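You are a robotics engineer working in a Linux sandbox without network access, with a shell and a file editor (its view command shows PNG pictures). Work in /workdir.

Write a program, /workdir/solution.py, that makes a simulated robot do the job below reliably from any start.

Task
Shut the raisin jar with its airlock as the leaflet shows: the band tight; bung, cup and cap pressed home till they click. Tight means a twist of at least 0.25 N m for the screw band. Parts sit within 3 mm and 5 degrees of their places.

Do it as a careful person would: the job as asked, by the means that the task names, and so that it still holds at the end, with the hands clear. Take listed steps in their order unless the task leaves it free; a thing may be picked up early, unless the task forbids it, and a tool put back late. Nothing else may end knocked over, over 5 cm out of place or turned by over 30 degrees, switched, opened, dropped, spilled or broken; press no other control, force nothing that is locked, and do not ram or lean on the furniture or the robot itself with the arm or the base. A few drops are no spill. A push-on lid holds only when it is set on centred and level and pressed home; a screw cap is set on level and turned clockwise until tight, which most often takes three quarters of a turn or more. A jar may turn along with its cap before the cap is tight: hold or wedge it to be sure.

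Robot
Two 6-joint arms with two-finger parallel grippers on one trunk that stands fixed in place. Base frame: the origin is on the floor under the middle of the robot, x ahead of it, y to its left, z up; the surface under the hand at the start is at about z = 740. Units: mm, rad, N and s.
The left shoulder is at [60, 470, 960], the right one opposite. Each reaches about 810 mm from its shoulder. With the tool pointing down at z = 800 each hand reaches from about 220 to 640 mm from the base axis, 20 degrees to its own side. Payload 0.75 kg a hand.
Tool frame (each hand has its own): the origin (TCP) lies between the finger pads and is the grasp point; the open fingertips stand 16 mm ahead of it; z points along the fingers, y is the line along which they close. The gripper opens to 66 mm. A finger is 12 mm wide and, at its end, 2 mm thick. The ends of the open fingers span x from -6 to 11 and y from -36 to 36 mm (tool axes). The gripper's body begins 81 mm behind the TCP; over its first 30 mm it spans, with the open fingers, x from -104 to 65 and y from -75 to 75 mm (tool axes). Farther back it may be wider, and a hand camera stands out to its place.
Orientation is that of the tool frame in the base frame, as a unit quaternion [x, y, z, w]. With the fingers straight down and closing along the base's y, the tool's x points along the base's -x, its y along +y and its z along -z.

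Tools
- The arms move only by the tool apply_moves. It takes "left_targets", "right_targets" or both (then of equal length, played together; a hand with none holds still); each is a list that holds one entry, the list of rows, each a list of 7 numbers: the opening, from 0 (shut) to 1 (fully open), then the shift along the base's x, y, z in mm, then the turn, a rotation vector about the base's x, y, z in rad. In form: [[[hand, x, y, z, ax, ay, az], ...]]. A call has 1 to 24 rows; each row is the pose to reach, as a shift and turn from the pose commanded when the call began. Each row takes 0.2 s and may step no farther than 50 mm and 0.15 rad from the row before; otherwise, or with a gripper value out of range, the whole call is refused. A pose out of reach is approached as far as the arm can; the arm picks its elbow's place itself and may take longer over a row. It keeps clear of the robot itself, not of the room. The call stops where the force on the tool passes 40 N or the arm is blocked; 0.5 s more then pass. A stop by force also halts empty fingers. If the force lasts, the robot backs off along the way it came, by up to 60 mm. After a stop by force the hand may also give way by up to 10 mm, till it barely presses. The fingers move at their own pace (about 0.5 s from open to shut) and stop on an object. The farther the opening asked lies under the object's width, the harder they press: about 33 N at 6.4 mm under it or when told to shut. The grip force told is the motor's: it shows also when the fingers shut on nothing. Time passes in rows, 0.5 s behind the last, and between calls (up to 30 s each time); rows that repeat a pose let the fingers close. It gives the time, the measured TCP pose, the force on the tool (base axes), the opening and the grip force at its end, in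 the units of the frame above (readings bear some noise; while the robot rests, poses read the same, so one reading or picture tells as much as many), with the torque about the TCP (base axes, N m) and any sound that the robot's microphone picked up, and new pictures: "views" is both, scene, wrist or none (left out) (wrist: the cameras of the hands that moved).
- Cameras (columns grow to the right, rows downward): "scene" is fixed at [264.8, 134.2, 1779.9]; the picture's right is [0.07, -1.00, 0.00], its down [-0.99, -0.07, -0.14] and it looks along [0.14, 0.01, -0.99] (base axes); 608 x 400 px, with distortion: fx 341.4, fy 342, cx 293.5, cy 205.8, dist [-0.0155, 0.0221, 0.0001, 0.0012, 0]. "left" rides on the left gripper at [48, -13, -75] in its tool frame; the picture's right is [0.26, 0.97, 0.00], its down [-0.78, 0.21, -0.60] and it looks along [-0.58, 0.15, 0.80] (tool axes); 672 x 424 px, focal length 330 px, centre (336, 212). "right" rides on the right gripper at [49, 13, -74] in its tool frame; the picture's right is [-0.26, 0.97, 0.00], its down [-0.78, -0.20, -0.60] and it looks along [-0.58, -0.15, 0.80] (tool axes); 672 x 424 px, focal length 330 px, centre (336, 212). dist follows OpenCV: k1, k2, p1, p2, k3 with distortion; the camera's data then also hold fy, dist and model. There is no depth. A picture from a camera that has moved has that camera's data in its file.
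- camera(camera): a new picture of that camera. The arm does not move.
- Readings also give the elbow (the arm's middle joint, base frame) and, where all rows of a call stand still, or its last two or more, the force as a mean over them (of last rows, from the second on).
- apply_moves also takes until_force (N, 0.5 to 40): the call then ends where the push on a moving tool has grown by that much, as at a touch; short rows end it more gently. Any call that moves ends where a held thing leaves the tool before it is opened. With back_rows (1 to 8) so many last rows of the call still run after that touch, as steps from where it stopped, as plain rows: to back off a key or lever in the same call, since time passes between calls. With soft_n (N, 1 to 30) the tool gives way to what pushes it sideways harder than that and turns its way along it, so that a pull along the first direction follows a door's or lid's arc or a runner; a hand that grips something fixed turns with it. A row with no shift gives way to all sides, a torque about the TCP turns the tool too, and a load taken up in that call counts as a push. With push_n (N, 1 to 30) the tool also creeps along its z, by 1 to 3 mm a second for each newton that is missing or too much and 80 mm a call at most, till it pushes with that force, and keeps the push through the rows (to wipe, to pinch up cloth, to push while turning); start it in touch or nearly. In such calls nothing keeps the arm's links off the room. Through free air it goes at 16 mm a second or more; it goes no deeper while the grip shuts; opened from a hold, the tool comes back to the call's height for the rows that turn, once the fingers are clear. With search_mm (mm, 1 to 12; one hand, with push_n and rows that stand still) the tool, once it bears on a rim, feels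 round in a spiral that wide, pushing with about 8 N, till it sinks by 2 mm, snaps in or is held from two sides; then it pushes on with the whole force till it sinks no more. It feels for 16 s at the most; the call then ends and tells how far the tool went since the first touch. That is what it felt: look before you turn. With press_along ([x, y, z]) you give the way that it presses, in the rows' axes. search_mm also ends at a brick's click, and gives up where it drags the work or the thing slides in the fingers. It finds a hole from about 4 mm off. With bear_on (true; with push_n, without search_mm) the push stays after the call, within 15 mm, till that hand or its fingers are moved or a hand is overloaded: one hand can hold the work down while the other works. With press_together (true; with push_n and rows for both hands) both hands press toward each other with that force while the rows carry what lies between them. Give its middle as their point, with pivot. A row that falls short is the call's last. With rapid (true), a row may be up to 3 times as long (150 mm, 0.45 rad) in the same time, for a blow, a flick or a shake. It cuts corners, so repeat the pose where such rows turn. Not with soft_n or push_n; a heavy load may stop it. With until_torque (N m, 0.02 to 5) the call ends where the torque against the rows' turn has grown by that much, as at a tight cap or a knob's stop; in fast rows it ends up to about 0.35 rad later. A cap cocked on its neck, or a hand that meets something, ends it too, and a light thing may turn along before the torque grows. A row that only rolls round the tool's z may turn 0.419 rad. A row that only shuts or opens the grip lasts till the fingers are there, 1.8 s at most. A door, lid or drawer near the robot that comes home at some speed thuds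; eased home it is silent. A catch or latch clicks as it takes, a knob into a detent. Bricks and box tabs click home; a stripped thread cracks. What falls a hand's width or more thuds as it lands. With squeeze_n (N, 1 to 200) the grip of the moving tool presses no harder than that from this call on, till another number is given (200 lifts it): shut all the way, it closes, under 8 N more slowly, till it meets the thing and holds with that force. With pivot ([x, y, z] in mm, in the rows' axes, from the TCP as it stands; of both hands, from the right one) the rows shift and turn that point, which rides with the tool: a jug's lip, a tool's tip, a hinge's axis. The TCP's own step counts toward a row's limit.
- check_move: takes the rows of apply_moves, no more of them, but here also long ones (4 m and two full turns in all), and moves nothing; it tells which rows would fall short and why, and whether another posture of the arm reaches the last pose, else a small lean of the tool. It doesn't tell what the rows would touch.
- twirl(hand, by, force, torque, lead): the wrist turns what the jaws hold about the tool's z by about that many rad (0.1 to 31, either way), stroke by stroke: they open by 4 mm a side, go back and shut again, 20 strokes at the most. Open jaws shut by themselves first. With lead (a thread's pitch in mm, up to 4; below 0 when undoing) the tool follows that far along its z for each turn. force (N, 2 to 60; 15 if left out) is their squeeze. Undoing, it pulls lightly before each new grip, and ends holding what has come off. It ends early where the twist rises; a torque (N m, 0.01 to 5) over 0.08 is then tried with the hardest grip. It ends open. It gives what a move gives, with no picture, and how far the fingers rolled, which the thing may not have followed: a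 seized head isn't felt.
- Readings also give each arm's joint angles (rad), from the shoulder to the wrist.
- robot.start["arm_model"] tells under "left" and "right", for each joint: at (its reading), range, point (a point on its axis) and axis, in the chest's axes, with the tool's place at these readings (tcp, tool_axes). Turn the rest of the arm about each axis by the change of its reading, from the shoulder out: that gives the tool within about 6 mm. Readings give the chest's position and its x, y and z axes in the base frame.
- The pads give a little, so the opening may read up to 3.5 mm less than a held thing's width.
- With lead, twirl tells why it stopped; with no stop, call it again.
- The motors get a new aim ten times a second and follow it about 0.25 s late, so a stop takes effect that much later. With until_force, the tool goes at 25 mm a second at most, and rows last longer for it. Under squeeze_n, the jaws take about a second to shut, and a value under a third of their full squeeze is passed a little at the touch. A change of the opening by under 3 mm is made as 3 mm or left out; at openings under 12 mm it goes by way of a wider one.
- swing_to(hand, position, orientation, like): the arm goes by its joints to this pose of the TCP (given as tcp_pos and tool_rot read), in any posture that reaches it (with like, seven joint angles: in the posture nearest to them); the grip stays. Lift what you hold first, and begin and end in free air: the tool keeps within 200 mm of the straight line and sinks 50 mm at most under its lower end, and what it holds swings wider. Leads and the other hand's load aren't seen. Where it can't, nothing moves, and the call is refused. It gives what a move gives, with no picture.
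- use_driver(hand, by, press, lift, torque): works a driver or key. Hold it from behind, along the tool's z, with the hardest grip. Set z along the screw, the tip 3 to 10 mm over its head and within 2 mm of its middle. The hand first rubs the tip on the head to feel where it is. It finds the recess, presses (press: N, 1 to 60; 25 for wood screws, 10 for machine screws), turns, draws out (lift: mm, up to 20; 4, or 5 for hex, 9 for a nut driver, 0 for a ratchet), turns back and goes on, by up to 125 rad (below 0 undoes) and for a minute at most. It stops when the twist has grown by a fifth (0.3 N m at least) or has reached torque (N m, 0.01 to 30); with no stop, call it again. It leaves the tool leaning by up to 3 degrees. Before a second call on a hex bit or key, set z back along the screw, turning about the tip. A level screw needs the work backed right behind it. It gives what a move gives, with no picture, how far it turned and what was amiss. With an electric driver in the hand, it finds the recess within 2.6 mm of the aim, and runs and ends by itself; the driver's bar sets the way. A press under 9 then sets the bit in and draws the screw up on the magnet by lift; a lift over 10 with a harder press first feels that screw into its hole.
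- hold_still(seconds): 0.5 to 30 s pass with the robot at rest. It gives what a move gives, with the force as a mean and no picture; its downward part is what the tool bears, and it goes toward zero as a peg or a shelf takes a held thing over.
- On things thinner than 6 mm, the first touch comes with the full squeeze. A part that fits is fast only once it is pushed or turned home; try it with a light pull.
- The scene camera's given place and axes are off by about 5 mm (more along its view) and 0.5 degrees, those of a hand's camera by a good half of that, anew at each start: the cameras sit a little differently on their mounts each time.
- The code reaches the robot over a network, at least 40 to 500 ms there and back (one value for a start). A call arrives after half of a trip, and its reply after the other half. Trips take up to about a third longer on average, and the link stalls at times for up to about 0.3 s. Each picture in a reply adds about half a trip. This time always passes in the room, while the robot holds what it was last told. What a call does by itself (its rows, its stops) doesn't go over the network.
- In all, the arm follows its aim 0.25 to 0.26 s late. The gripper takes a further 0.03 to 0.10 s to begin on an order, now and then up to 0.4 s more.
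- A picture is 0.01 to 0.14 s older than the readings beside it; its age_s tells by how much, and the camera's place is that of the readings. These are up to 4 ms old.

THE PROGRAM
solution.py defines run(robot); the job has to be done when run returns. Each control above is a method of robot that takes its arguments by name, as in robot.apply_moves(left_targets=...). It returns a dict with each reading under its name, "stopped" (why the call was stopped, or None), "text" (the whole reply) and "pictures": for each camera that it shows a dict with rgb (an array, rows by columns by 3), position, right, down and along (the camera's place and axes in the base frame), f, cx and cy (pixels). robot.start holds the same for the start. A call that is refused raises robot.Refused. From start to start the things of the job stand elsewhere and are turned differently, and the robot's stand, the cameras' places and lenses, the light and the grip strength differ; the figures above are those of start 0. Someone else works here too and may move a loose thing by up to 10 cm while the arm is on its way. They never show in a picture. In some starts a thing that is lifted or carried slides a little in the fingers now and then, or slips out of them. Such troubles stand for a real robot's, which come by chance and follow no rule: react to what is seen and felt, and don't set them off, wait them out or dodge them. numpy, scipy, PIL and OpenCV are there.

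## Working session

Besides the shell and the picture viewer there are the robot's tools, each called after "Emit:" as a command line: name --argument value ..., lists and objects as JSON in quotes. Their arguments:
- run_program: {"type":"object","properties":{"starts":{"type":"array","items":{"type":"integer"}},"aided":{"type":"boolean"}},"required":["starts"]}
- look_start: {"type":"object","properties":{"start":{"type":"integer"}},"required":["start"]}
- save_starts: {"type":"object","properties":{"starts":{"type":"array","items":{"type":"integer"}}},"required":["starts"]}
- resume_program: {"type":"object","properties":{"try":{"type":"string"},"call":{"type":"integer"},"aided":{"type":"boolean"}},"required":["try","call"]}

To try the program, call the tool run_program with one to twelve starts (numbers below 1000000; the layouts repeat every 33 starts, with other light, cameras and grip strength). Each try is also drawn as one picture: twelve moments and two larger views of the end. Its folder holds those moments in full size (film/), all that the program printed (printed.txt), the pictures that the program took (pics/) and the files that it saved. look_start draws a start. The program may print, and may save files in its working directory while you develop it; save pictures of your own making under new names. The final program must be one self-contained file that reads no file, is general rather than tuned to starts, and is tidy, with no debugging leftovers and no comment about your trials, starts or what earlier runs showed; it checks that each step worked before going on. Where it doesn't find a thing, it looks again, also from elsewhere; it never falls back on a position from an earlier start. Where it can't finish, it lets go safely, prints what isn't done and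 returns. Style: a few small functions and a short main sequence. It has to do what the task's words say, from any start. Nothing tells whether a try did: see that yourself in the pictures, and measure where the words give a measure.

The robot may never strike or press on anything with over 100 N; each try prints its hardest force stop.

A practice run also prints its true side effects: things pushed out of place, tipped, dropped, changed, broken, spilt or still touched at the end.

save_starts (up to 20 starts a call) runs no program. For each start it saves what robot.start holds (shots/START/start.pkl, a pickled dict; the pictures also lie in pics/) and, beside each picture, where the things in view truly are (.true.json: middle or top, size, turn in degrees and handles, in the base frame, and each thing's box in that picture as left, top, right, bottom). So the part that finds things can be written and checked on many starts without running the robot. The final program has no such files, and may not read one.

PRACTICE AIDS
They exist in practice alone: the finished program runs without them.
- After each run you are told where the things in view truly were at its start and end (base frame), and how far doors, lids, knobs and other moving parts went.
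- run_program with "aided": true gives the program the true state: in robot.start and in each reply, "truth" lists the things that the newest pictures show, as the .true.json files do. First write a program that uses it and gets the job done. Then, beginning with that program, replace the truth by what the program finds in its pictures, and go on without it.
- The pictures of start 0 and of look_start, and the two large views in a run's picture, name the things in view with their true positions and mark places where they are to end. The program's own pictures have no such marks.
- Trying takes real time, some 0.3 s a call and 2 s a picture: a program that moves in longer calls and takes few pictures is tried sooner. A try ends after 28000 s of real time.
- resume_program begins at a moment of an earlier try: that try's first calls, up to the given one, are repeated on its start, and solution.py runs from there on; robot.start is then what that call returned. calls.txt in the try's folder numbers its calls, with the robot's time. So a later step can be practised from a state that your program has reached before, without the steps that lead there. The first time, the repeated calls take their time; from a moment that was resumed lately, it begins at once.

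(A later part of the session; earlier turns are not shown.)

View /workdir/tmp/sheet0.png

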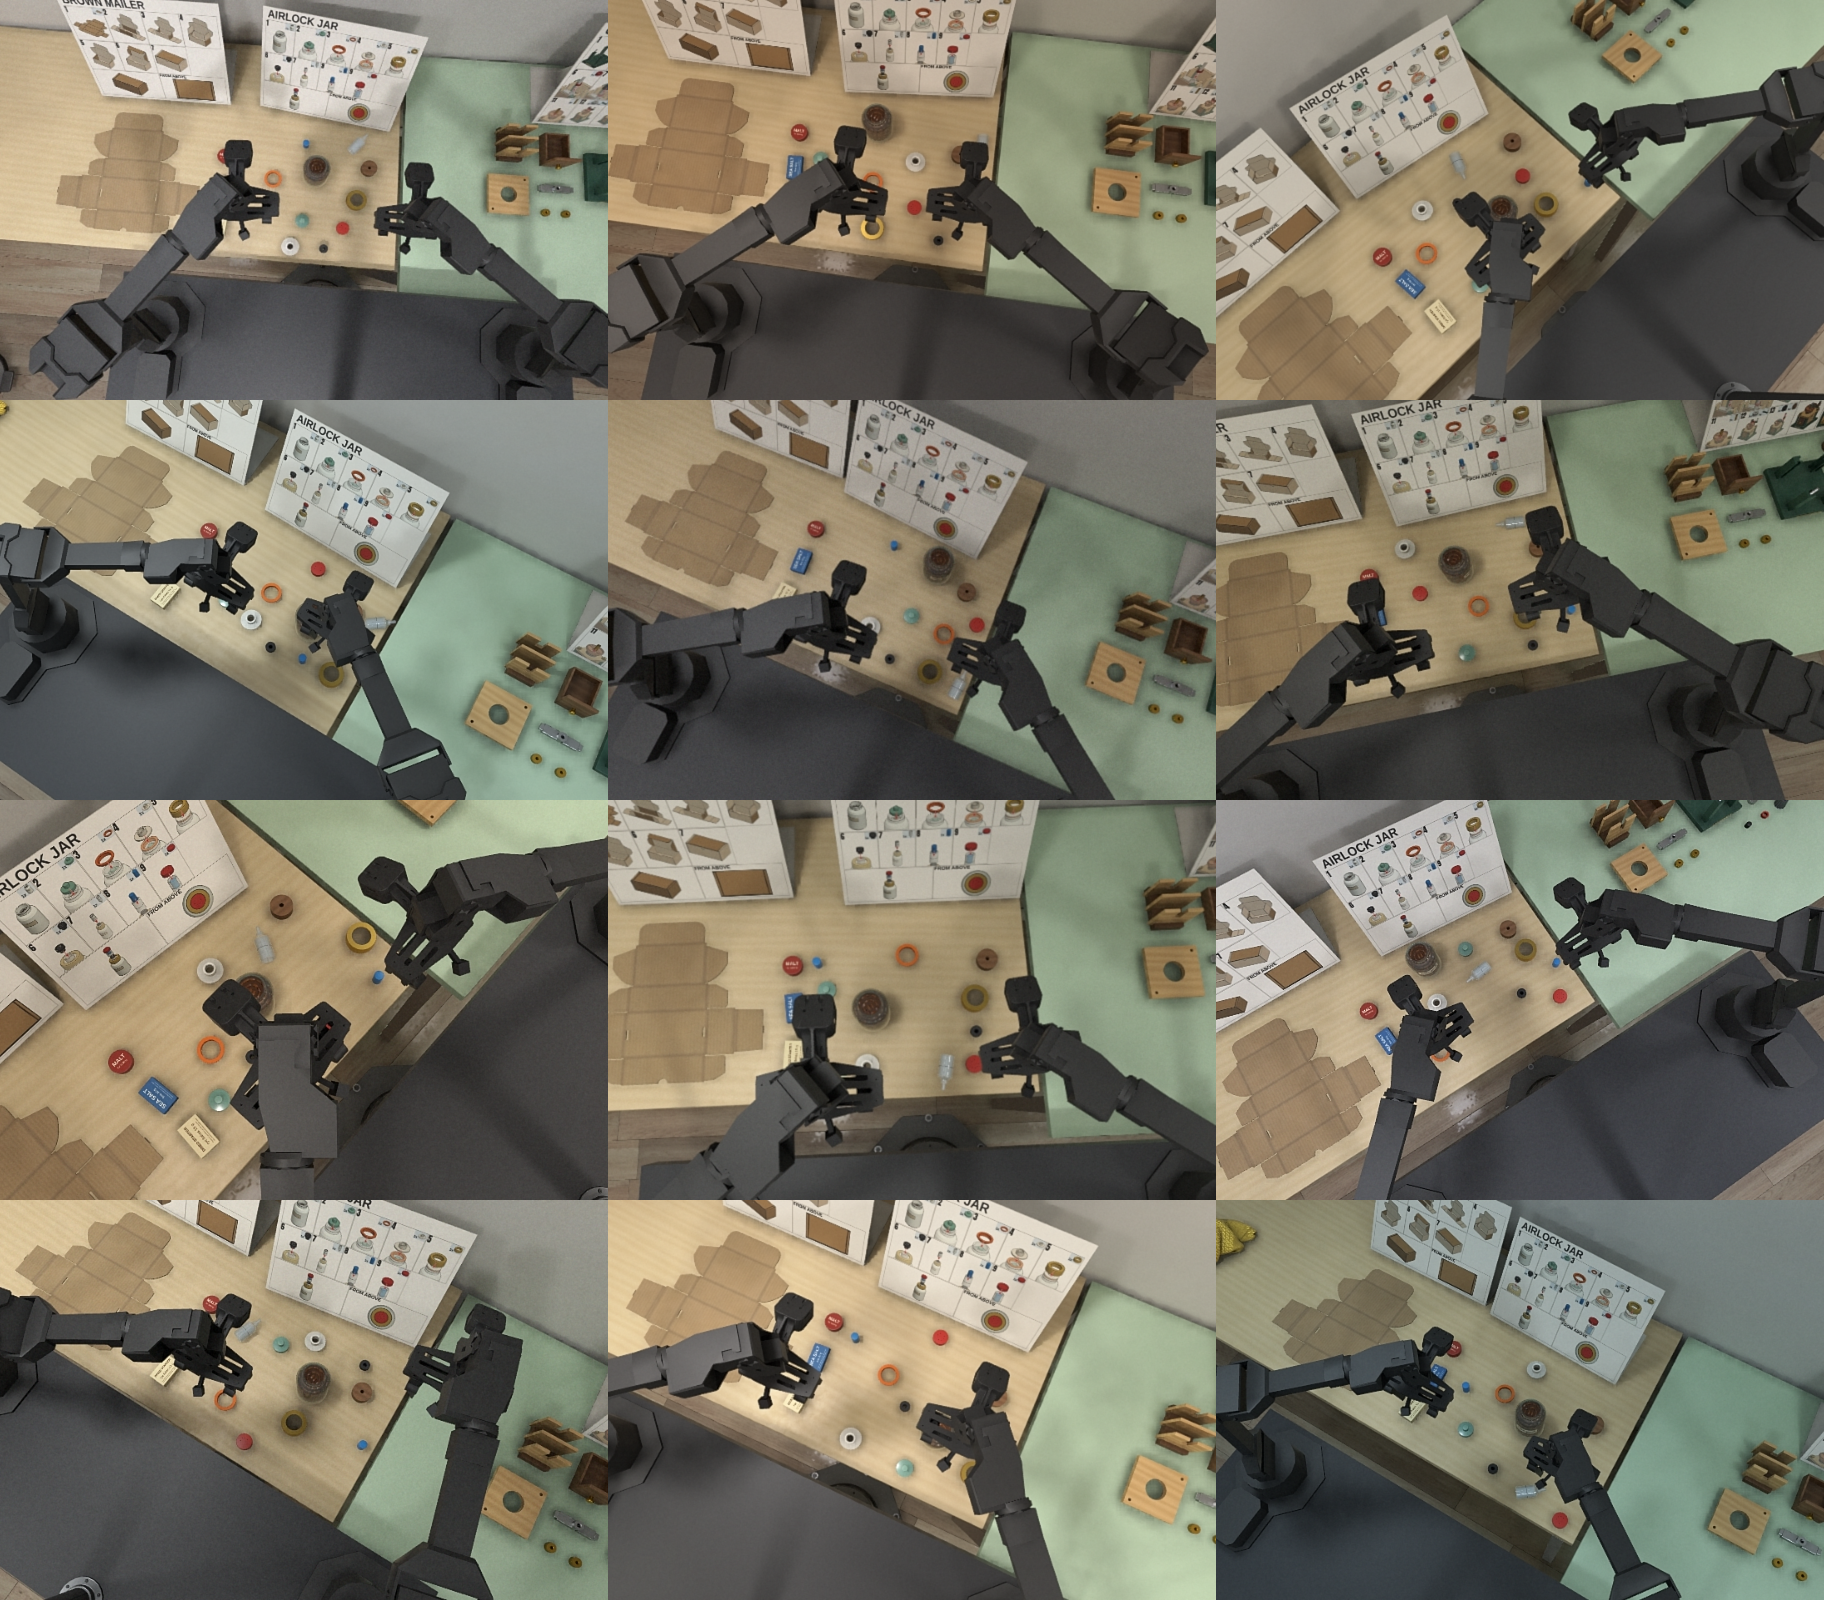

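```bash
cd /workdir; python3 -c "
import json,pickle,collections
names=['raisin jar','stoneware weight','jar seal','lid disc','screw band','bored bung','airlock cup','airlock bell','vent cap','airlock block']
C=collections.defaultdict(collections.Counter)
for s in range(36):
  for c in ['scene','left','right']:
    for x in json.load(open(f'shots/{s}/pics/000_{c}.true.json'))['things']:
        if 'size' in x: C[x['name']][(tuple(x['size']),x['tilt'],tuple(x['foot_top_z']))]+=1
        if x['name']=='leaflet' : print(s,x)
for n in C: print(n,dict(C[n]))
"; ls runs/002_start1 runs/002_start1/*
```

```text
3 {'name': 'leaflet', 'centre': [717.0, 22.0, 873.0], 'size': [420.0, 193.0, 265.0], 'yaw': -93.0, 'tilt': 0, 'foot_top_z': [740.0, 1005.0], 'box': [265, 8, 449, 188]}
3 {'name': 'leaflet', 'centre': [717.0, 22.0, 873.0], 'size': [420.0, 193.0, 265.0], 'yaw': -93.0, 'tilt': 0, 'foot_top_z': [740.0, 1005.0], 'box': [83, 238, 362, 424]}
3 {'name': 'leaflet', 'centre': [717.0, 22.0, 873.0], 'size': [420.0, 193.0, 265.0], 'yaw': -93.0, 'tilt': 0, 'foot_top_z': [740.0, 1005.0], 'box': [355, 241, 672, 424]}
21 {'name': 'leaflet', 'centre': [688.0, -120.0, 873.0], 'size': [420.0, 193.0, 265.0], 'yaw': -92.0, 'tilt': 0, 'foot_top_z': [740.0, 1005.0], 'box': [170, -1, 376, 115]}
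21 {'name': 'leaflet', 'centre': [688.0, -120.0, 873.0], 'size': [420.0, 193.0, 265.0], 'yaw': -92.0, 'tilt': 0, 'foot_top_z': [740.0, 1005.0], 'box': [0, 225, 336, 424]}
21 {'name': 'leaflet', 'centre': [688.0, -120.0, 873.0], 'size': [420.0, 193.0, 265.0], 'yaw': -92.0, 'tilt': 0, 'foot_top_z': [740.0, 1005.0], 'box': [304, 207, 576, 424]}
raisin jar {((80.0, 80.0, 118.0), 0, (740.0, 858.0)): 108}
stoneware weight {((42.0, 42.0, 24.0), 0, (740.0, 763.0)): 108}
jar seal {((54.0, 54.0, 10.0), 0, (740.0, 749.0)): 108}
lid disc {((54.0, 54.0, 21.0), 0, (740.0, 761.0)): 108}
airlock bell {((20.0, 20.0, 30.0), 0, (740.0, 770.0)): 108}
screw band {((62.0, 62.0, 21.0), 0, (740.0, 761.0)): 108}
bored bung {((26.0, 25.0, 19.0), 0, (740.0, 759.0)): 108}
airlock cup {((32.0, 32.0, 76.0), 90, (740.0, 772.0)): 108}
vent cap {((39.0, 39.0, 12.0), 0, (740.0, 752.0)): 108}
airlock block {((48.0, 48.0, 20.0), 0, (740.0, 760.0)): 96}
dried starter pack {((70.0, 45.0, 17.0), 0, (740.0, 757.0)): 108}
salt pack {((65.0, 40.0, 17.0), 0, (740.0, 757.0)): 108}
malt tin {((46.0, 46.0, 17.0), 0, (740.0, 757.0)): 72}
leaflet {((420.0, 193.0, 265.0), 0, (740.0, 1005.0)): 6}
mill deck {((120.0, 120.0, 12.0), 0, (752.0, 764.0)): 6}
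runs/002_start1:
pics

runs/002_start1/pics:
000_left.json
000_left.png
000_right.json
000_right.png
000_scene.json
000_scene.png
```

View /workdir/tmp/sheet2.png

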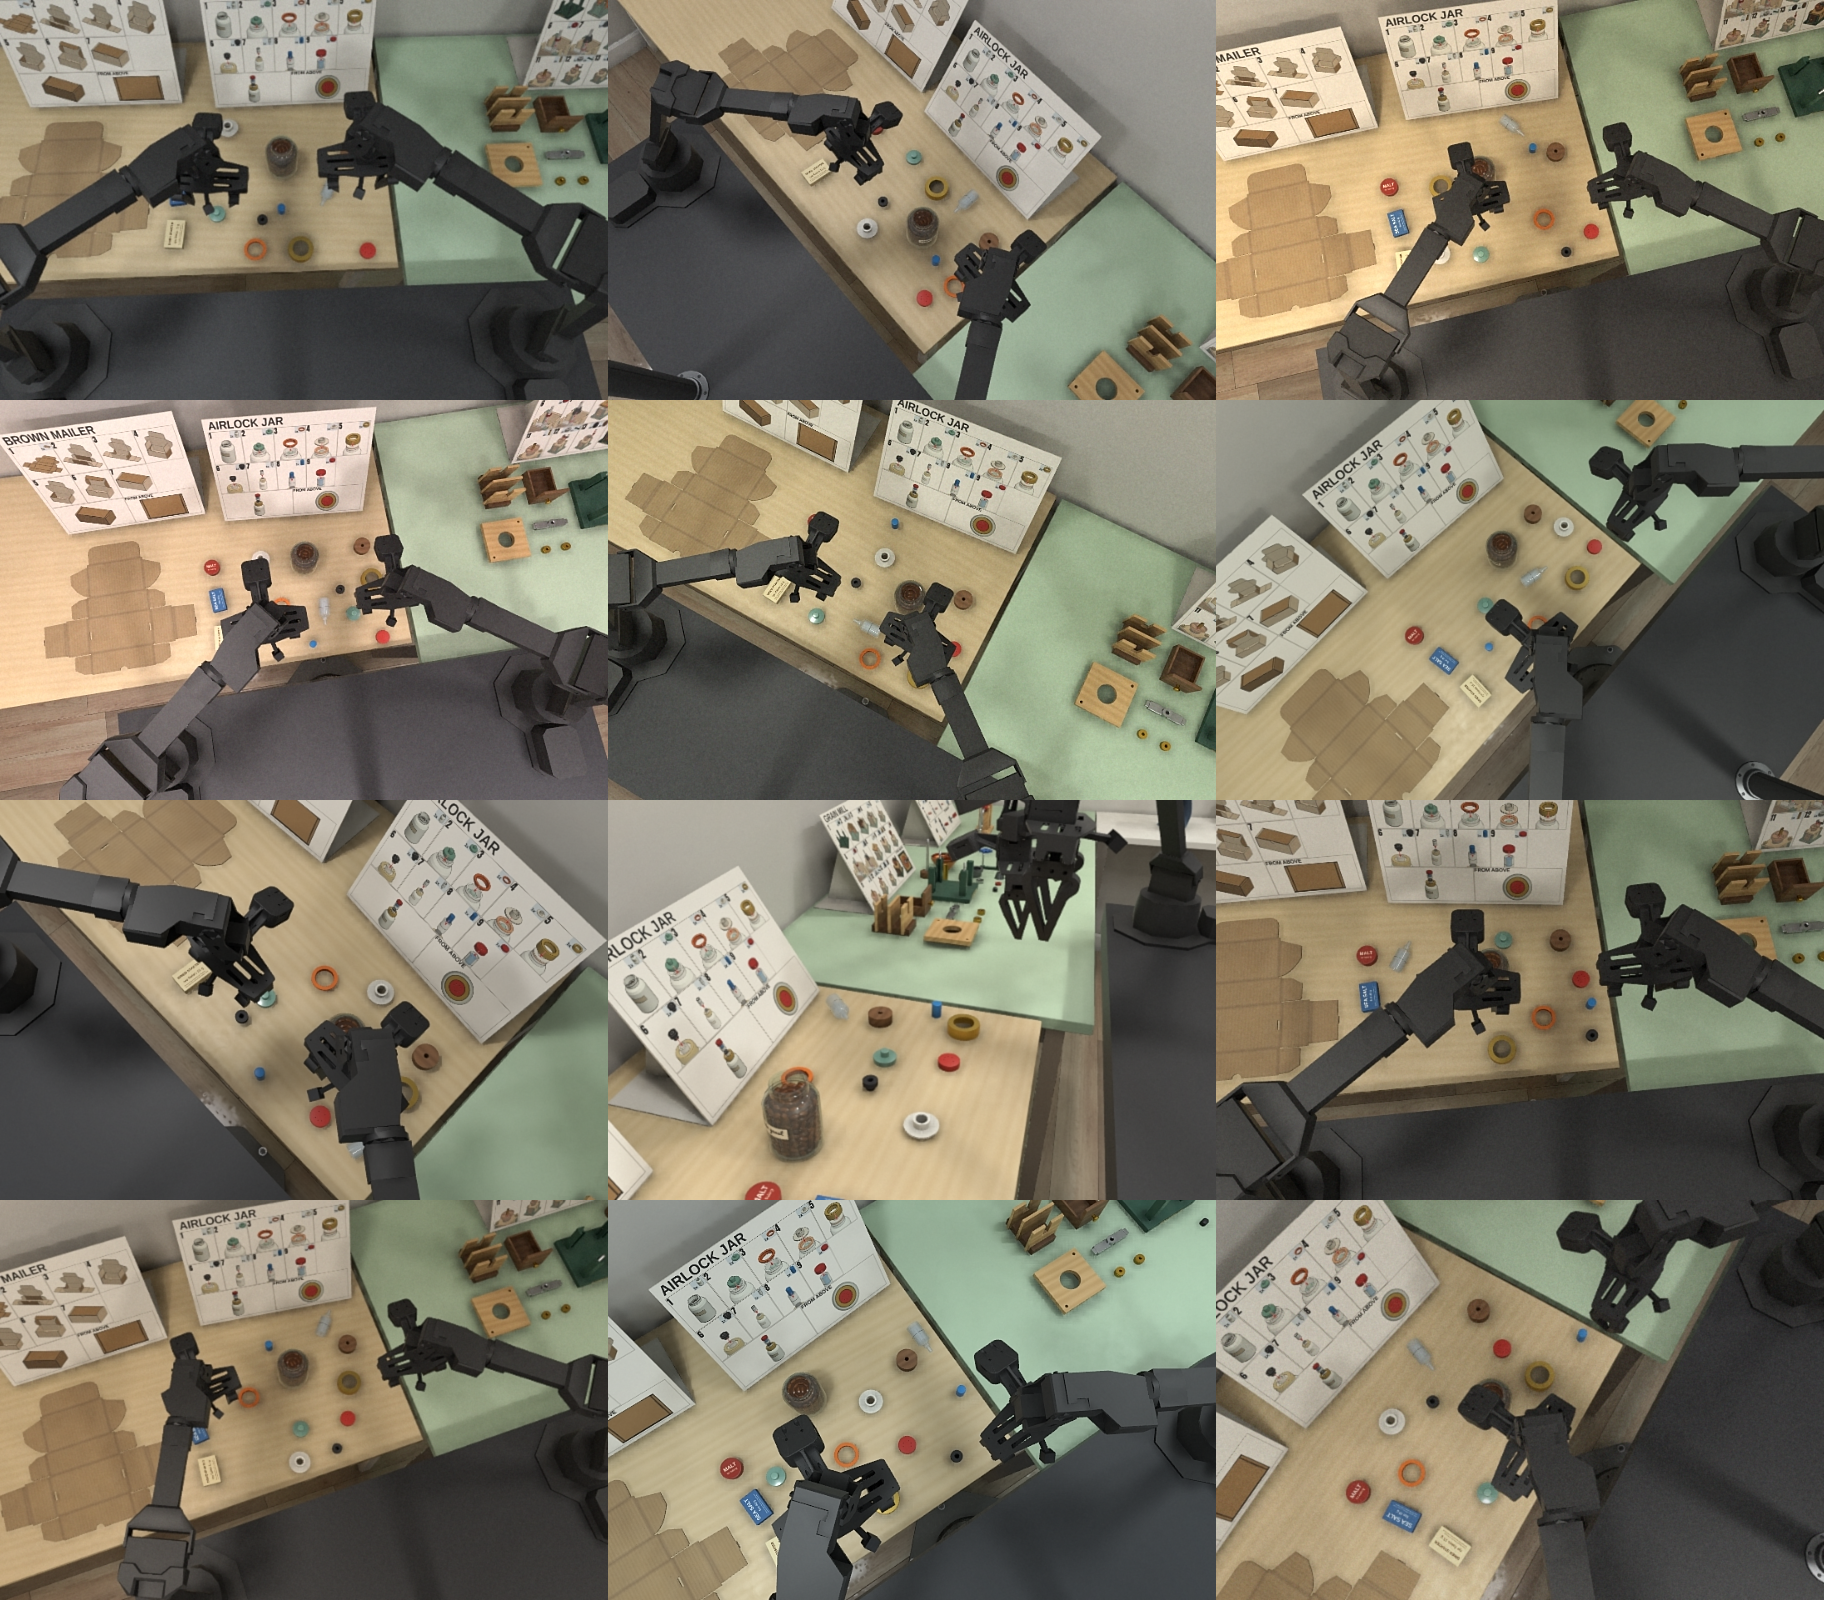

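```bash
cd /workdir; cat > lib0.py <<'EOF'
import numpy as np, json, pickle
from scipy.spatial.transform import Rotation as Rot
SH={'left':np.array([60.,470,960]),'right':np.array([60.,-470,960])}
def unit(v): v=np.asarray(v,float); return v/np.linalg.norm(v)
def tool_rot(az,tilt=0,roll=0):
    """fingers lean by tilt toward azimuth az, camera on the near side"""
    R0=np.diag([-1.,1,-1])
    return Rot.from_euler('z',az).as_matrix()@Rot.from_euler('y',-tilt).as_matrix()@R0@Rot.from_euler('z',roll).as_matrix()
def azim(h,p): d=np.asarray(p)[:2]-SH[h][:2]; return np.arctan2(d[1],d[0])
class Bot:
    def __init__(s,robot):
        s.r=robot; s.last=robot.start; s.open={'left':1.,'right':1.}; s.log=[]
    def pose(s,h): return np.array(s.last[h+'_tcp_pos']),Rot.from_quat(s.last[h+'_tool_rot']).as_matrix()
    def call(s,h,rows,**k):
        s.last=s.r.apply_moves(**{h+'_targets':[[list(map(float,r)) for r in rows]]},**k); return s.last
    def shift(s,h,d,rv=(0,0,0),step=35,rstep=.12,hold=0,**k):
        d=np.array(d,float); rv=np.array(rv,float)
        n=max(1,int(np.ceil(max(np.linalg.norm(d)/step,np.linalg.norm(rv)/rstep))))
        parts=int(np.ceil(n/(24-hold))); n=int(np.ceil(n/parts))
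        for _ in range(parts):
            rows=[[s.open[h],*(d*i/n/parts),*(rv*i/n/parts)] for i in range(1,n+1)]
            r=s.call(h,rows+[rows[-1]]*hold,**k)
            if r['stopped']: print('stopped',r['stopped']); break
        return r
    def goto(s,h,p,R,**k):
        p0,R0=s.pose(h)
        return s.shift(h,np.array(p)-p0,Rot.from_matrix(R@R0.T).as_rotvec(),**k)
    def grip(s,h,o,**k):
        s.open[h]=o; return s.call(h,[[o,0,0,0,0,0,0]]*2,**k)
    def pic(s,cam,tag=''):
        r=s.r.camera(camera=cam)
        s.log.append(dict(tag=tag,cam=cam,r={k:v for k,v in r.items()},last={k:v for k,v in s.last.items() if k!='pictures'}))
        return r['pictures'][cam]
    def save(s,name='log.pkl'): pickle.dump(s.log,open(name,'wb'))
EOF
cat > ex1.py <<'EOF'
def run(robot):
    import os,sys
    print(os.getcwd(), os.listdir('.'), os.path.exists('/workdir/lib0.py'), sys.version)
    b=Bot(robot)
    T={t['name']:t for t in robot.start['truth']} if isinstance(robot.start['truth'],list) else robot.start['truth']
    print(T.keys())
    h='left'
    b.goto('right',[300,-400,1020],tool_rot(0.3))
    b.pic('scene','scene')
    for y in (190,110,30):
        for x,z in ((640,1020),(590,950)):
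            r=b.goto(h,[x,y,z],tool_rot(-0.15,0.35))
            print(r['text'])
            b.pic(h,'leaf')
    print(b.log[-1]['r'].keys())
    b.save()
EOF
cat lib0.py ex1.py > solution.py
```

```text
(no output)
```

Emit:
run_program --starts '[0]' --aided true

```text
start 0: the program ran to its end; ended at 13 s after 14 calls; force stops 0; side effects: none; picture: runs/004_start0/film.png
truly, at the start (base frame, mm): raisin jar middle [509.0, 94.0, 799.0], turned 101.0 degrees; stoneware weight middle [362.0, 124.0, 752.0], turned -160.0 degrees; jar seal middle [485.0, 224.0, 745.0], turned 19.0 degrees; lid disc middle [282.0, 154.0, 750.0], turned -154.0 degrees; airlock bell middle [602.0, 130.0, 755.0], turned 21.0 degrees; screw band middle [438.0, -36.0, 750.0], turned -87.0 degrees; bored bung middle [283.0, 54.0, 749.0], turned -125.0 degrees; airlock cup middle [618.0, -35.0, 756.0], turned -40.0 degrees; vent cap middle [349.0, 0.0, 746.0], turned 78.0 degrees; airlock block middle [540.0, -70.0, 750.0], turned -90.0 degrees; dried starter pack middle [335.0, 375.0, 748.0], turned -4.0 degrees; salt pack middle [445.0, 375.0, 748.0], turned 5.0 degrees; malt tin middle [545.0, 380.0, 748.0], turned -90.0 degrees; brown mailer right inner wall middle [401.0, 479.0, 741.0], turned to -0.0 degrees (shut 90.0, open 0.0); brown mailer right wall top middle [401.0, 512.0, 741.0], turned to -0.0 degrees (shut 90.0, open 0.0)
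truly, at the end (base frame, mm): raisin jar middle [509.0, 94.0, 799.0], turned 101.0 degrees; stoneware weight middle [362.0, 124.0, 752.0], turned -160.0 degrees; jar seal middle [485.0, 224.0, 745.0], turned 19.0 degrees; lid disc middle [282.0, 154.0, 750.0], turned -154.0 degrees; airlock bell middle [602.0, 130.0, 755.0], turned 21.0 degrees; screw band middle [438.0, -36.0, 750.0], turned -87.0 degrees; bored bung middle [283.0, 54.0, 749.0], turned -125.0 degrees; airlock cup middle [618.0, -35.0, 756.0], turned -40.0 degrees; vent cap middle [349.0, 0.0, 746.0], turned 78.0 degrees; leaflet middle [789.0, 65.0, 873.0], turned -98.0 degrees; airlock block middle [540.0, -70.0, 750.0], turned -90.0 degrees; malt tin middle [545.0, 380.0, 748.0], turned -90.0 degrees; mill deck middle [490.0, -493.0, 758.0], turned -90.0 degrees; salt pack middle [445.0, 375.0, 748.0], turned 5.0 degrees; notched side panel middle [614.0, -502.0, 783.0], turned -90.0 degrees; plain back panel middle [650.0, -502.0, 783.0], turned -90.0 degrees
truly, parts that move: brown mailer right inner wall turns from 90 (shut) to 0 (open) degrees: -0 at the start, -0 to -0 on the way, -0 at the end; brown mailer right wall top turns from 90 (shut) to 0 (open) degrees: -0 at the start, -0 to -0 on the way, -0 at the end
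8]
left_torque: [0.03, 0.09, -0.06]
left_gripper_width: 65.9
left_grip_force: 0.1
left_joint angles: [0.653, 1.035, 0.0, 0.279, -0.164, 1.515, 0.475]
left_elbow: [289.1, 295.0, 1061.9]
right_tcp_pos: [299.7, -402.5, 1026.1]
right_tool_rot: [-0.147, 0.989, 0.009, -0.001]
right_force: [3.5, 1.4, 0.9]
right_torque: [0.01, -0.05, -0.09]
right_gripper_width: 65.9
right_grip_force: 0.1
right_joint angles: [0.26, -0.356, 0.0, 2.047, 0.017, 1.45, -0.037]
right_elbow: [13.2, -483.0, 1261.9]
left joints allow a turn about the tool's z of: [3.491, -2.443]
chest position: [0.2, -0.0, 959.9]
chest axes: [[1.0, 0.0, 0.0], [0.0, 1.0, 0.0], [0.0, 0.0, 1.0]]
time_s: 11.3
left_tcp_pos: [587.7, 107.4, 950.4]
left_tool_rot: [0.079, 0.981, -0.014, 0.176]
left_force: [-0.2, 0.7, 1.1]
left_torque: [0.02, 0.1, -0.08]
left_gripper_width: 65.9
left_grip_force: 0.0
left_joint angles: [0.653, 1.035, 0.0, 0.279, -0.164, 1.515, 0.475]
left_elbow: [289.1, 295.0, 1061.9]
left hand out of reach, approached as far as the arm can: row 1 (row 1: the arm is stretched; short by 29.0 mm and 0.0 rad)
right_tcp_pos: [299.8, -402.7, 1026.1]
right_tool_rot: [-0.147, 0.989, 0.009, -0.001]
right_force: [3.1, 2.6, 0.7]
right_torque: [-0.02, -0.07, -0.1]
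right_gripper_width: 65.9
right_grip_force: 0.1
right_joint angles: [0.26, -0.356, 0.0, 2.047, 0.017, 1.45, -0.038]
right_elbow: [13.2, -483.0, 1261.9]
left joints allow a turn about the tool's z of: [3.491, -2.443]
chest position: [0.2, -0.0, 959.9]
chest axes: [[1.0, 0.0, 0.0], [0.0, 1.0, 0.0], [0.0, 0.0, 1.0]]
time_s: 12.5
left_tcp_pos: [587.7, 107.7, 950.0]
left_tool_rot: [0.078, 0.981, -0.013, 0.175]
left_force: [-4.9, 4.6, 0.1]
left_torque: [-0.1, -0.03, -0.13]
left_gripper_width: 65.9
left_grip_force: 0.1
left_joint angles: [0.653, 1.042, 0.0, 0.267, -0.166, 1.522, 0.475]
left_elbow: [290.1, 293.9, 1060.0]
left hand out of reach, approached as far as the arm can: row 1 (row 1: the arm is stretched; short by 23.0 mm and 0.0 rad)
right_tcp_pos: [299.7, -402.7, 1026.1]
right_tool_rot: [-0.147, 0.989, 0.009, -0.001]
right_force: [3.5, 1.1, 0.2]
right_torque: [-0.01, -0.03, -0.08]
right_gripper_width: 65.9
right_grip_force: 0.0
right_joint angles: [0.26, -0.356, 0.0, 2.049, 0.017, 1.45, -0.038]
right_elbow: [13.2, -483.0, 1261.9]
left joints allow a turn about the tool's z of: [3.491, -2.443]
chest position: [0.2, -0.0, 959.9]
chest axes: [[1.0, 0.0, 0.0], [0.0, 1.0, 0.0], [0.0, 0.0, 1.0]]
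dict_keys(['stopped', 'text', 'taken', 'truth', 'pictures'])
```

```bash
cd /workdir; ls runs/004_start0 runs/004_start0/*/; head -c 1500 runs/004_start0/printed.txt; cat runs/004_start0/calls.txt | cut -c1-250
```

```text
runs/004_start0:
calls.txt
film
film.png
log.pkl
pics
printed.txt
solution.py

runs/004_start0/film/:
00_0s.png
01_0s.png
02_3s.png
03_3s.png
04_3s.png
05_3s.png
06_9s.png
07_9s.png
08_9s.png
09_9s.png
10_13s.png
11_13s.png

runs/004_start0/pics/:
000_left.json
000_left.png
000_right.json
000_right.png
000_scene.json
000_scene.png
002_scene.json
002_scene.png
004_left.json
004_left.png
006_left.json
006_left.png
009_left.json
009_left.png
011_left.json
011_left.png
013_left.json
013_left.png
015_left.json
015_left.png
/workdir/runs/004_start0 ['.link', 'solution.py', 'printed.txt', 'pics'] True 3.13.15 (main, Aug  5 2026, 12:25:43) [GCC 15.3.0]
dict_keys(['raisin jar', 'stoneware weight', 'jar seal', 'lid disc', 'airlock bell', 'screw band', 'bored bung', 'airlock cup', 'vent cap', 'airlock block', 'dried starter pack', 'salt pack', 'malt tin', 'brown mailer right inner wall', 'brown mailer right wall top'])
time_s: 5.1
left_tcp_pos: [598.4, 196.8, 1022.2]
left_tool_rot: [0.068, 0.987, -0.011, 0.146]
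left_force: [-6.5, 2.9, -1.6]
left_torque: [-0.1, 0.04, 0.03]
left_gripper_width: 65.9
left_grip_force: 0.0
left_joint angles: [0.503, 0.902, 0.0, 0.278, -0.103, 1.688, 0.34]
left_elbow: [299.0, 339.0, 1099.0]
left hand out of reach, approached as far as the arm can: row 8 (row 8: the arm is stretched; short by 5.0 mm and 0.0 rad)
right_tcp_pos: [300.2, -402.3, 1026.4]
right_tool_rot: [-0.147, 0.989, 0.009, 0.0]
right_force: [5.8, 2.2, 1.9]
right_torque: [-0.01, -0.07, -0.1]
right_gripper_width: 65.9
right_grip_force: 0.0
right_joint angles: [0.26, -0.356, 0.0, 2.046, 0.017, 1.449, -0.037]
right_elbow: [13.2, -483.0, 1261.9]
left joints allow a turn about the tool's z of: [3.316, -2.618]
chest position: [0.2, -0.0, 959.9]
chest axes: [[1.0, 0.0, 0.0], [0.0, 1.0, 0.0], [0.0, 0.0, 1.0]]
time_s: 6.7
left_tcp_pos: [590.8, 193.8, 937.3]
left_tool_rot: [0.074, 0.984, -0.007, 0.163]
left_force: [13.1, -7.9, 0.8]
left_torque: [0.0, 0.03, -0.06]
left_gripper_width: 65.9
left_grip_force: 0.1
left_joint 1 2.4 s apply_moves
2 2.6 s camera
3 5.1 s apply_moves
4 5.2 s camera
5 6.7 s apply_moves
6 6.9 s camera
7 8.5 s apply_moves
8 8.7 s camera
9 10.1 s apply_moves
10 10.3 s camera
11 11.3 s apply_moves
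12 11.5 s camera
13 12.5 s apply_moves
14 12.7 s camera
```

View /workdir/runs/004_start0/film.png

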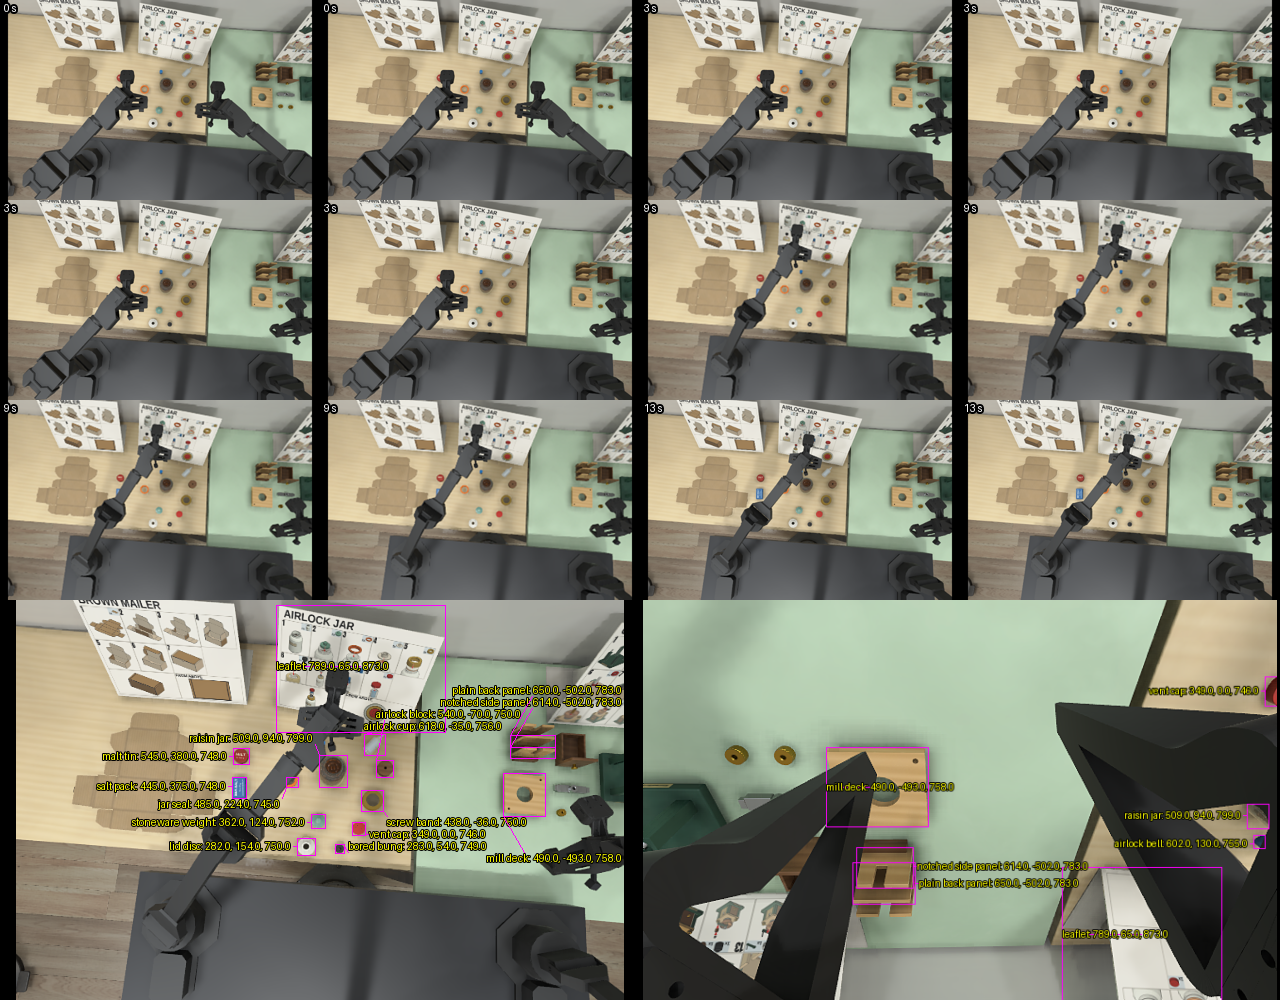

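```bash
cd /workdir; cat > sheet.py <<'EOF'
import sys
from PIL import Image, ImageDraw
def sheet(files,out,cols=3,scale=1.0,rot=True,crop=None):
    ims=[]
    for f in files:
        im=Image.open(f).convert('RGB')
        if crop: im=im.crop(crop)
        if rot and ('left' in f or 'right' in f): im=im.rotate(180)
        im=im.resize((int(im.width*scale),int(im.height*scale)),Image.LANCZOS)
        ImageDraw.Draw(im).text((3,3),f.split('/')[-1],fill=(255,255,0))
        ims.append(im)
    w=max(i.width for i in ims);h=max(i.height for i in ims)
    W=Image.new('RGB',(w*cols,h*((len(ims)+cols-1)//cols)))
    for i,im in enumerate(ims): W.paste(im,(w*(i%cols),h*(i//cols)))
    W.save(out)
if __name__=='__main__':
    import argparse
    a=argparse.ArgumentParser(); a.add_argument('files',nargs='+'); a.add_argument('-o',default='/workdir/tmp/s.png'); a.add_argument('-c',type=int,default=3); a.add_argument('-s',type=float,default=1); a.add_argument('-r',action='store_true'); a.add_argument('--crop',default=None)
    x=a.parse_args(); sheet(x.files,x.o,x.c,x.s,x.r,tuple(map(int,x.crop.split(','))) if x.crop else None)
EOF
python3 sheet.py -r -c 2 -s 1.4 runs/004_start0/pics/{004,006,009,011}_left.png
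```

```text
(no output)
```

View /workdir/tmp/s.png

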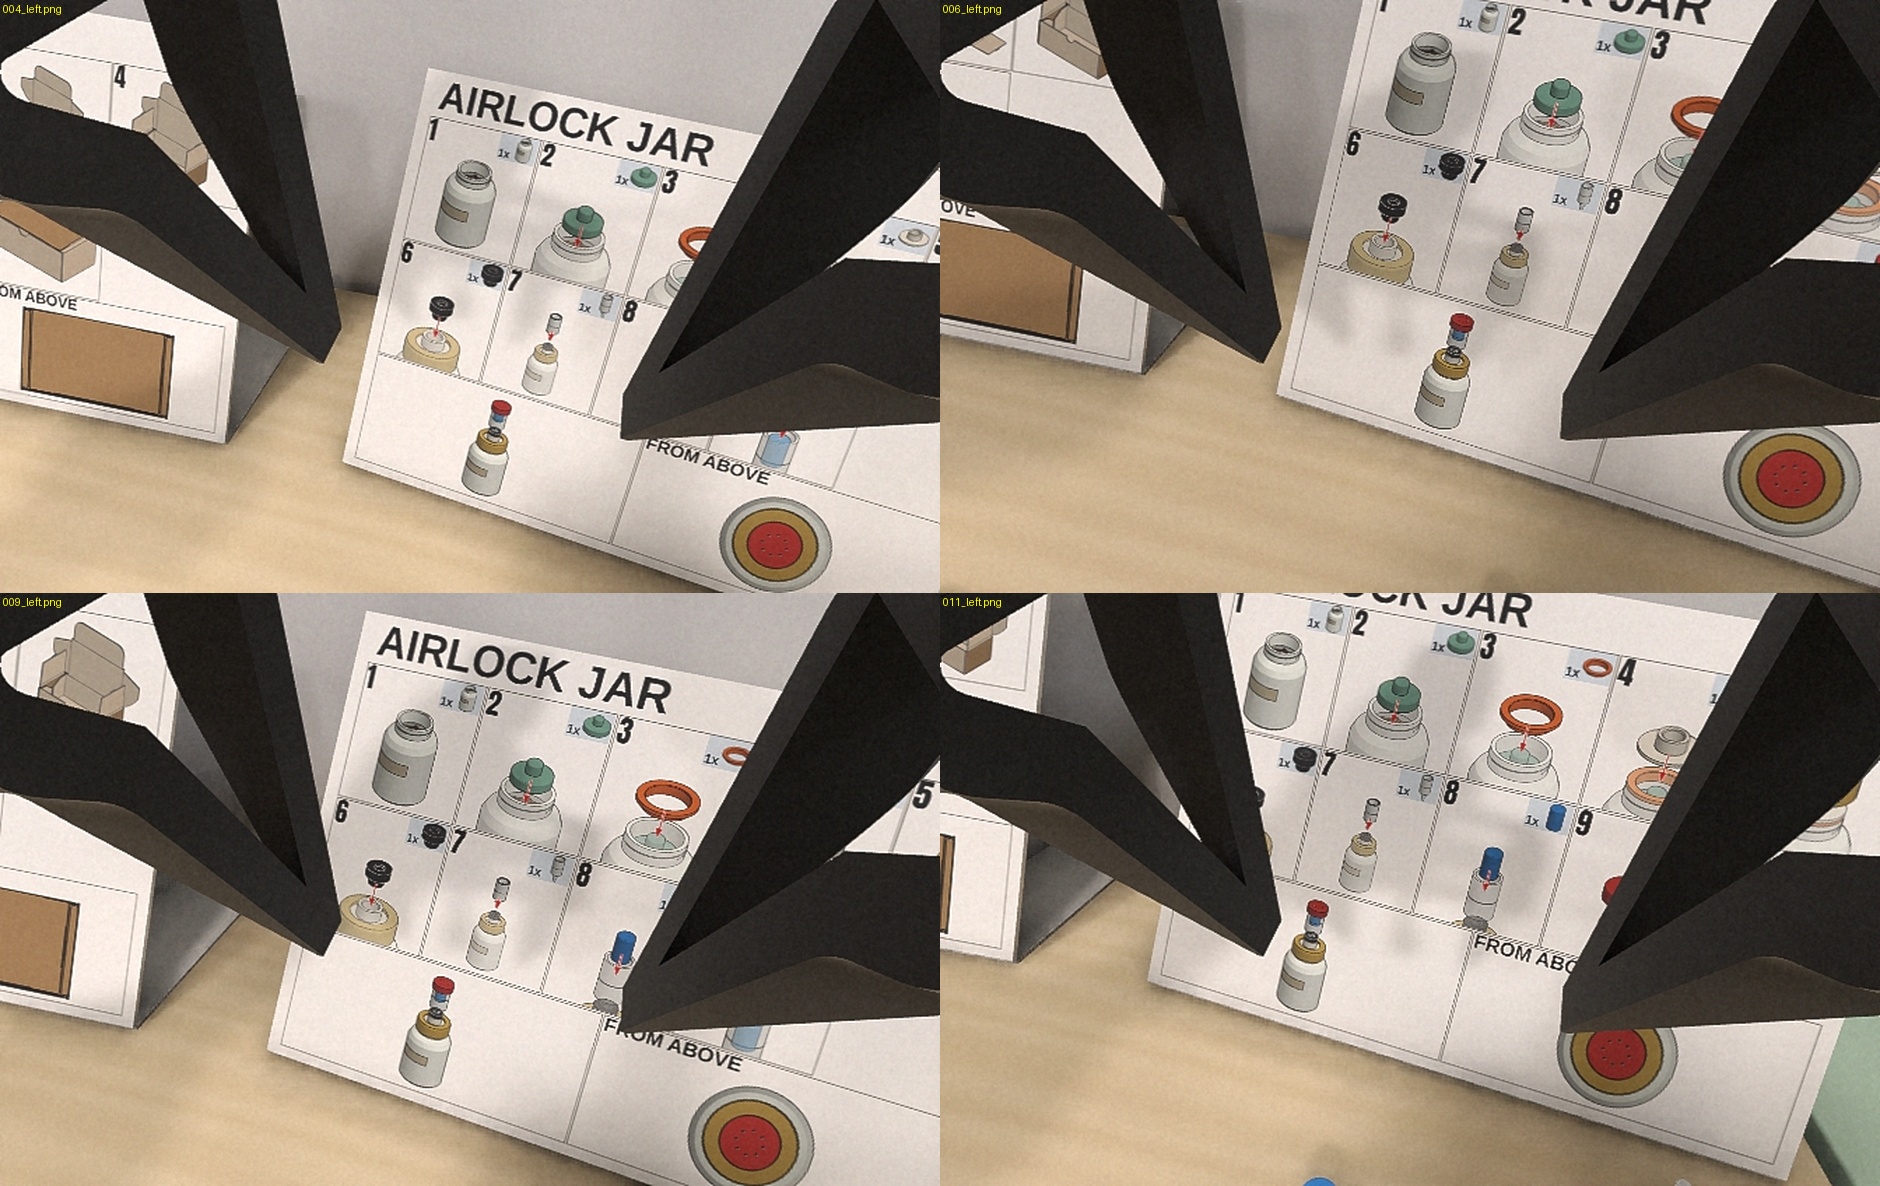

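```bash
cd /workdir; cat > ex2.py <<'EOF'
def run(robot):
    b=Bot(robot)
    T={t['name']:t for t in robot.start['truth']}
    b.goto('right',[300,-400,1020],tool_rot(0.3))
    def look(h,n,tilts=(0,0.6),dz=25):
        c=np.array(T[n]['centre']); top=T[n]['foot_top_z'][1]
        az=azim(h,c)
        for t in tilts:
            R=tool_rot(az,t)
            p=np.array([c[0],c[1],top])-R[:,2]*dz
            p0,_=b.pose(h)
            if np.linalg.norm(p0[:2]-p[:2])>60:
                b.goto(h,[p0[0],p0[1],900],b.pose(h)[1])
                b.goto(h,[p[0],p[1],900],R)
            b.goto(h,p,R); r=b.goto(h,p,R)
            print(n,t,p.round(1),b.pose(h)[0],r['text'].count('out of reach'))
            b.pic(h,n)
    look('left','lid disc'); look('left','bored bung'); look('left','stoneware weight'); look('left','jar seal'); look('left','raisin jar',(0,0.5,0.9),35)
    b.goto('left',[400,200,950],tool_rot(-.5))
    b.goto('left',[300,400,1020],tool_rot(-.3))
    look('right','vent cap'); look('right','screw band'); look('right','airlock block',(0.3,)); look('right','airlock cup',(0.6,))
    b.save()
EOF
cat lib0.py ex2.py > solution.py
```

```text
(no output)
```

Emit:
run_program --starts '[0]' --aided true

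```text
start 0: the program ran to its end; ended at 87 s after 72 calls; force stops 0; side effects: none; picture: runs/005_start0/film.png
truly, at the start (base frame, mm): raisin jar middle [509.0, 94.0, 799.0], turned 101.0 degrees; stoneware weight middle [362.0, 124.0, 752.0], turned -160.0 degrees; jar seal middle [485.0, 224.0, 745.0], turned 19.0 degrees; lid disc middle [282.0, 154.0, 750.0], turned -154.0 degrees; airlock bell middle [602.0, 130.0, 755.0], turned 21.0 degrees; screw band middle [438.0, -36.0, 750.0], turned -87.0 degrees; bored bung middle [283.0, 54.0, 749.0], turned -125.0 degrees; airlock cup middle [618.0, -35.0, 756.0], turned -40.0 degrees; vent cap middle [349.0, 0.0, 746.0], turned 78.0 degrees; airlock block middle [540.0, -70.0, 750.0], turned -90.0 degrees; dried starter pack middle [335.0, 375.0, 748.0], turned -4.0 degrees; salt pack middle [445.0, 375.0, 748.0], turned 5.0 degrees; malt tin middle [545.0, 380.0, 748.0], turned -90.0 degrees; brown mailer right inner wall middle [401.0, 479.0, 741.0], turned to -0.0 degrees (shut 90.0, open 0.0); brown mailer right wall top middle [401.0, 512.0, 741.0], turned to -0.0 degrees (shut 90.0, open 0.0)
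truly, at the end (base frame, mm): raisin jar middle [509.0, 94.0, 799.0], turned 101.0 degrees; stoneware weight middle [362.0, 124.0, 752.0], turned -160.0 degrees; jar seal middle [486.0, 224.0, 745.0], turned 19.0 degrees; lid disc middle [282.0, 154.0, 750.0], turned -154.0 degrees; airlock bell middle [602.0, 130.0, 755.0], turned 21.0 degrees; screw band middle [438.0, -37.0, 750.0], turned -87.0 degrees; bored bung middle [283.0, 54.0, 749.0], turned -125.0 degrees; airlock cup middle [618.0, -35.0, 756.0], turned 49.0 degrees; vent cap middle [349.0, 0.0, 746.0], turned 78.0 degrees; airlock block middle [540.0, -70.0, 750.0], turned -90.0 degrees; leaflet middle [789.0, 65.0, 873.0], turned -98.0 degrees; dried starter pack middle [335.0, 375.0, 748.0], turned -4.0 degrees; brown mailer right inner wall middle [401.0, 479.0, 741.0], turned to -0.0 degrees (shut 90.0, open 0.0); salt pack middle [445.0, 375.0, 748.0], turned 5.0 degrees; brown mailer right wall top middle [401.0, 512.0, 741.0], turned to -0.0 degrees (shut 90.0, open 0.0); brown mailer right outer wall middle [401.0, 546.0, 741.0], turned to -0.0 degrees (shut 90.0, open 0.0)
truly, parts that move: brown mailer right inner wall turns from 90 (shut) to 0 (open) degrees: -0 at the start, -0 to -0 on the way, -0 at the end; brown mailer right wall top turns from 90 (shut) to 0 (open) degrees: -0 at the start, -0 to -0 on the way, -0 at the end; brown mailer right outer wall turns from 90 (shut) to 0 (open) degrees: -0 at the start, -0 to -0 on the way, -0 at the end; brown mailer right back ear turns from 90 (shut) to 0 (open) degrees: 0 at the start, 0 to 0 on the way, 0 at the end; brown mailer right front ear turns from 90 (shut) to 0 (open) degrees: -0 at the start, -0 to -0 on the way, -0 at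 the end
lid disc 0 [282. 154. 786.] [282.3 153.6 785.7] 0
lid disc 0.6 [273.9 165.6 781.6] [272.2 168.3 778.4] 0
bored bung 0 [283.  54. 784.] [281.9  53.5 784.7] 0
bored bung 0.6 [276.3  66.4 779.6] [276.1  66.3 779.4] 0
stoneware weight 0 [362. 124. 788.] [362.1 123.7 787.2] 0
stoneware weight 0.6 [352.7 134.6 783.6] [352.5 134.3 783.2] 0
jar seal 0 [485. 224. 774.] [483.5 224.1 772.1] 0
jar seal 0.6 [472.8 231.1 769.6] [471.7 230.3 769.8] 0
raisin jar 0 [509.  94. 893.] [509.3  93.5 894.2] 0
raisin jar 0.5 [496.1 104.8 888.7] [494.9 105.5 894. ] 0
raisin jar 0.9 [488.  111.6 879.8] [488.4 111.2 879.9] 0
vent cap 0 [349.   0. 777.] [347.5   1.4 775.5] 0
vent cap 0.6 [341.6 -12.  772.6] [344.1 -12.8 773.2] 0
screw band 0 [438. -36. 786.] [435.6 -39.4 780.4] 0
screw band 0.6 [428.7 -46.6 781.6] [431.  -47.  781.2] 0
airlock block 0.3 [534.3 -74.7 783.9] [534.4 -75.5 784.3] 0
airlock cup 0.6 [606.9 -43.7 792.6] [604.3 -44.6 787.2] 0
```

```bash
cd /workdir; F=($(ls runs/005_start0/pics/*.png | grep -v 000_)); echo ${#F[@]}; python3 sheet.py -r -c 3 -s 1 -o tmp/s.png ${F[@]:0:9};  python3 sheet.py -r -c 3 -s 1 -o tmp/s2.png ${F[@]:9:9}
```

```text
17
```

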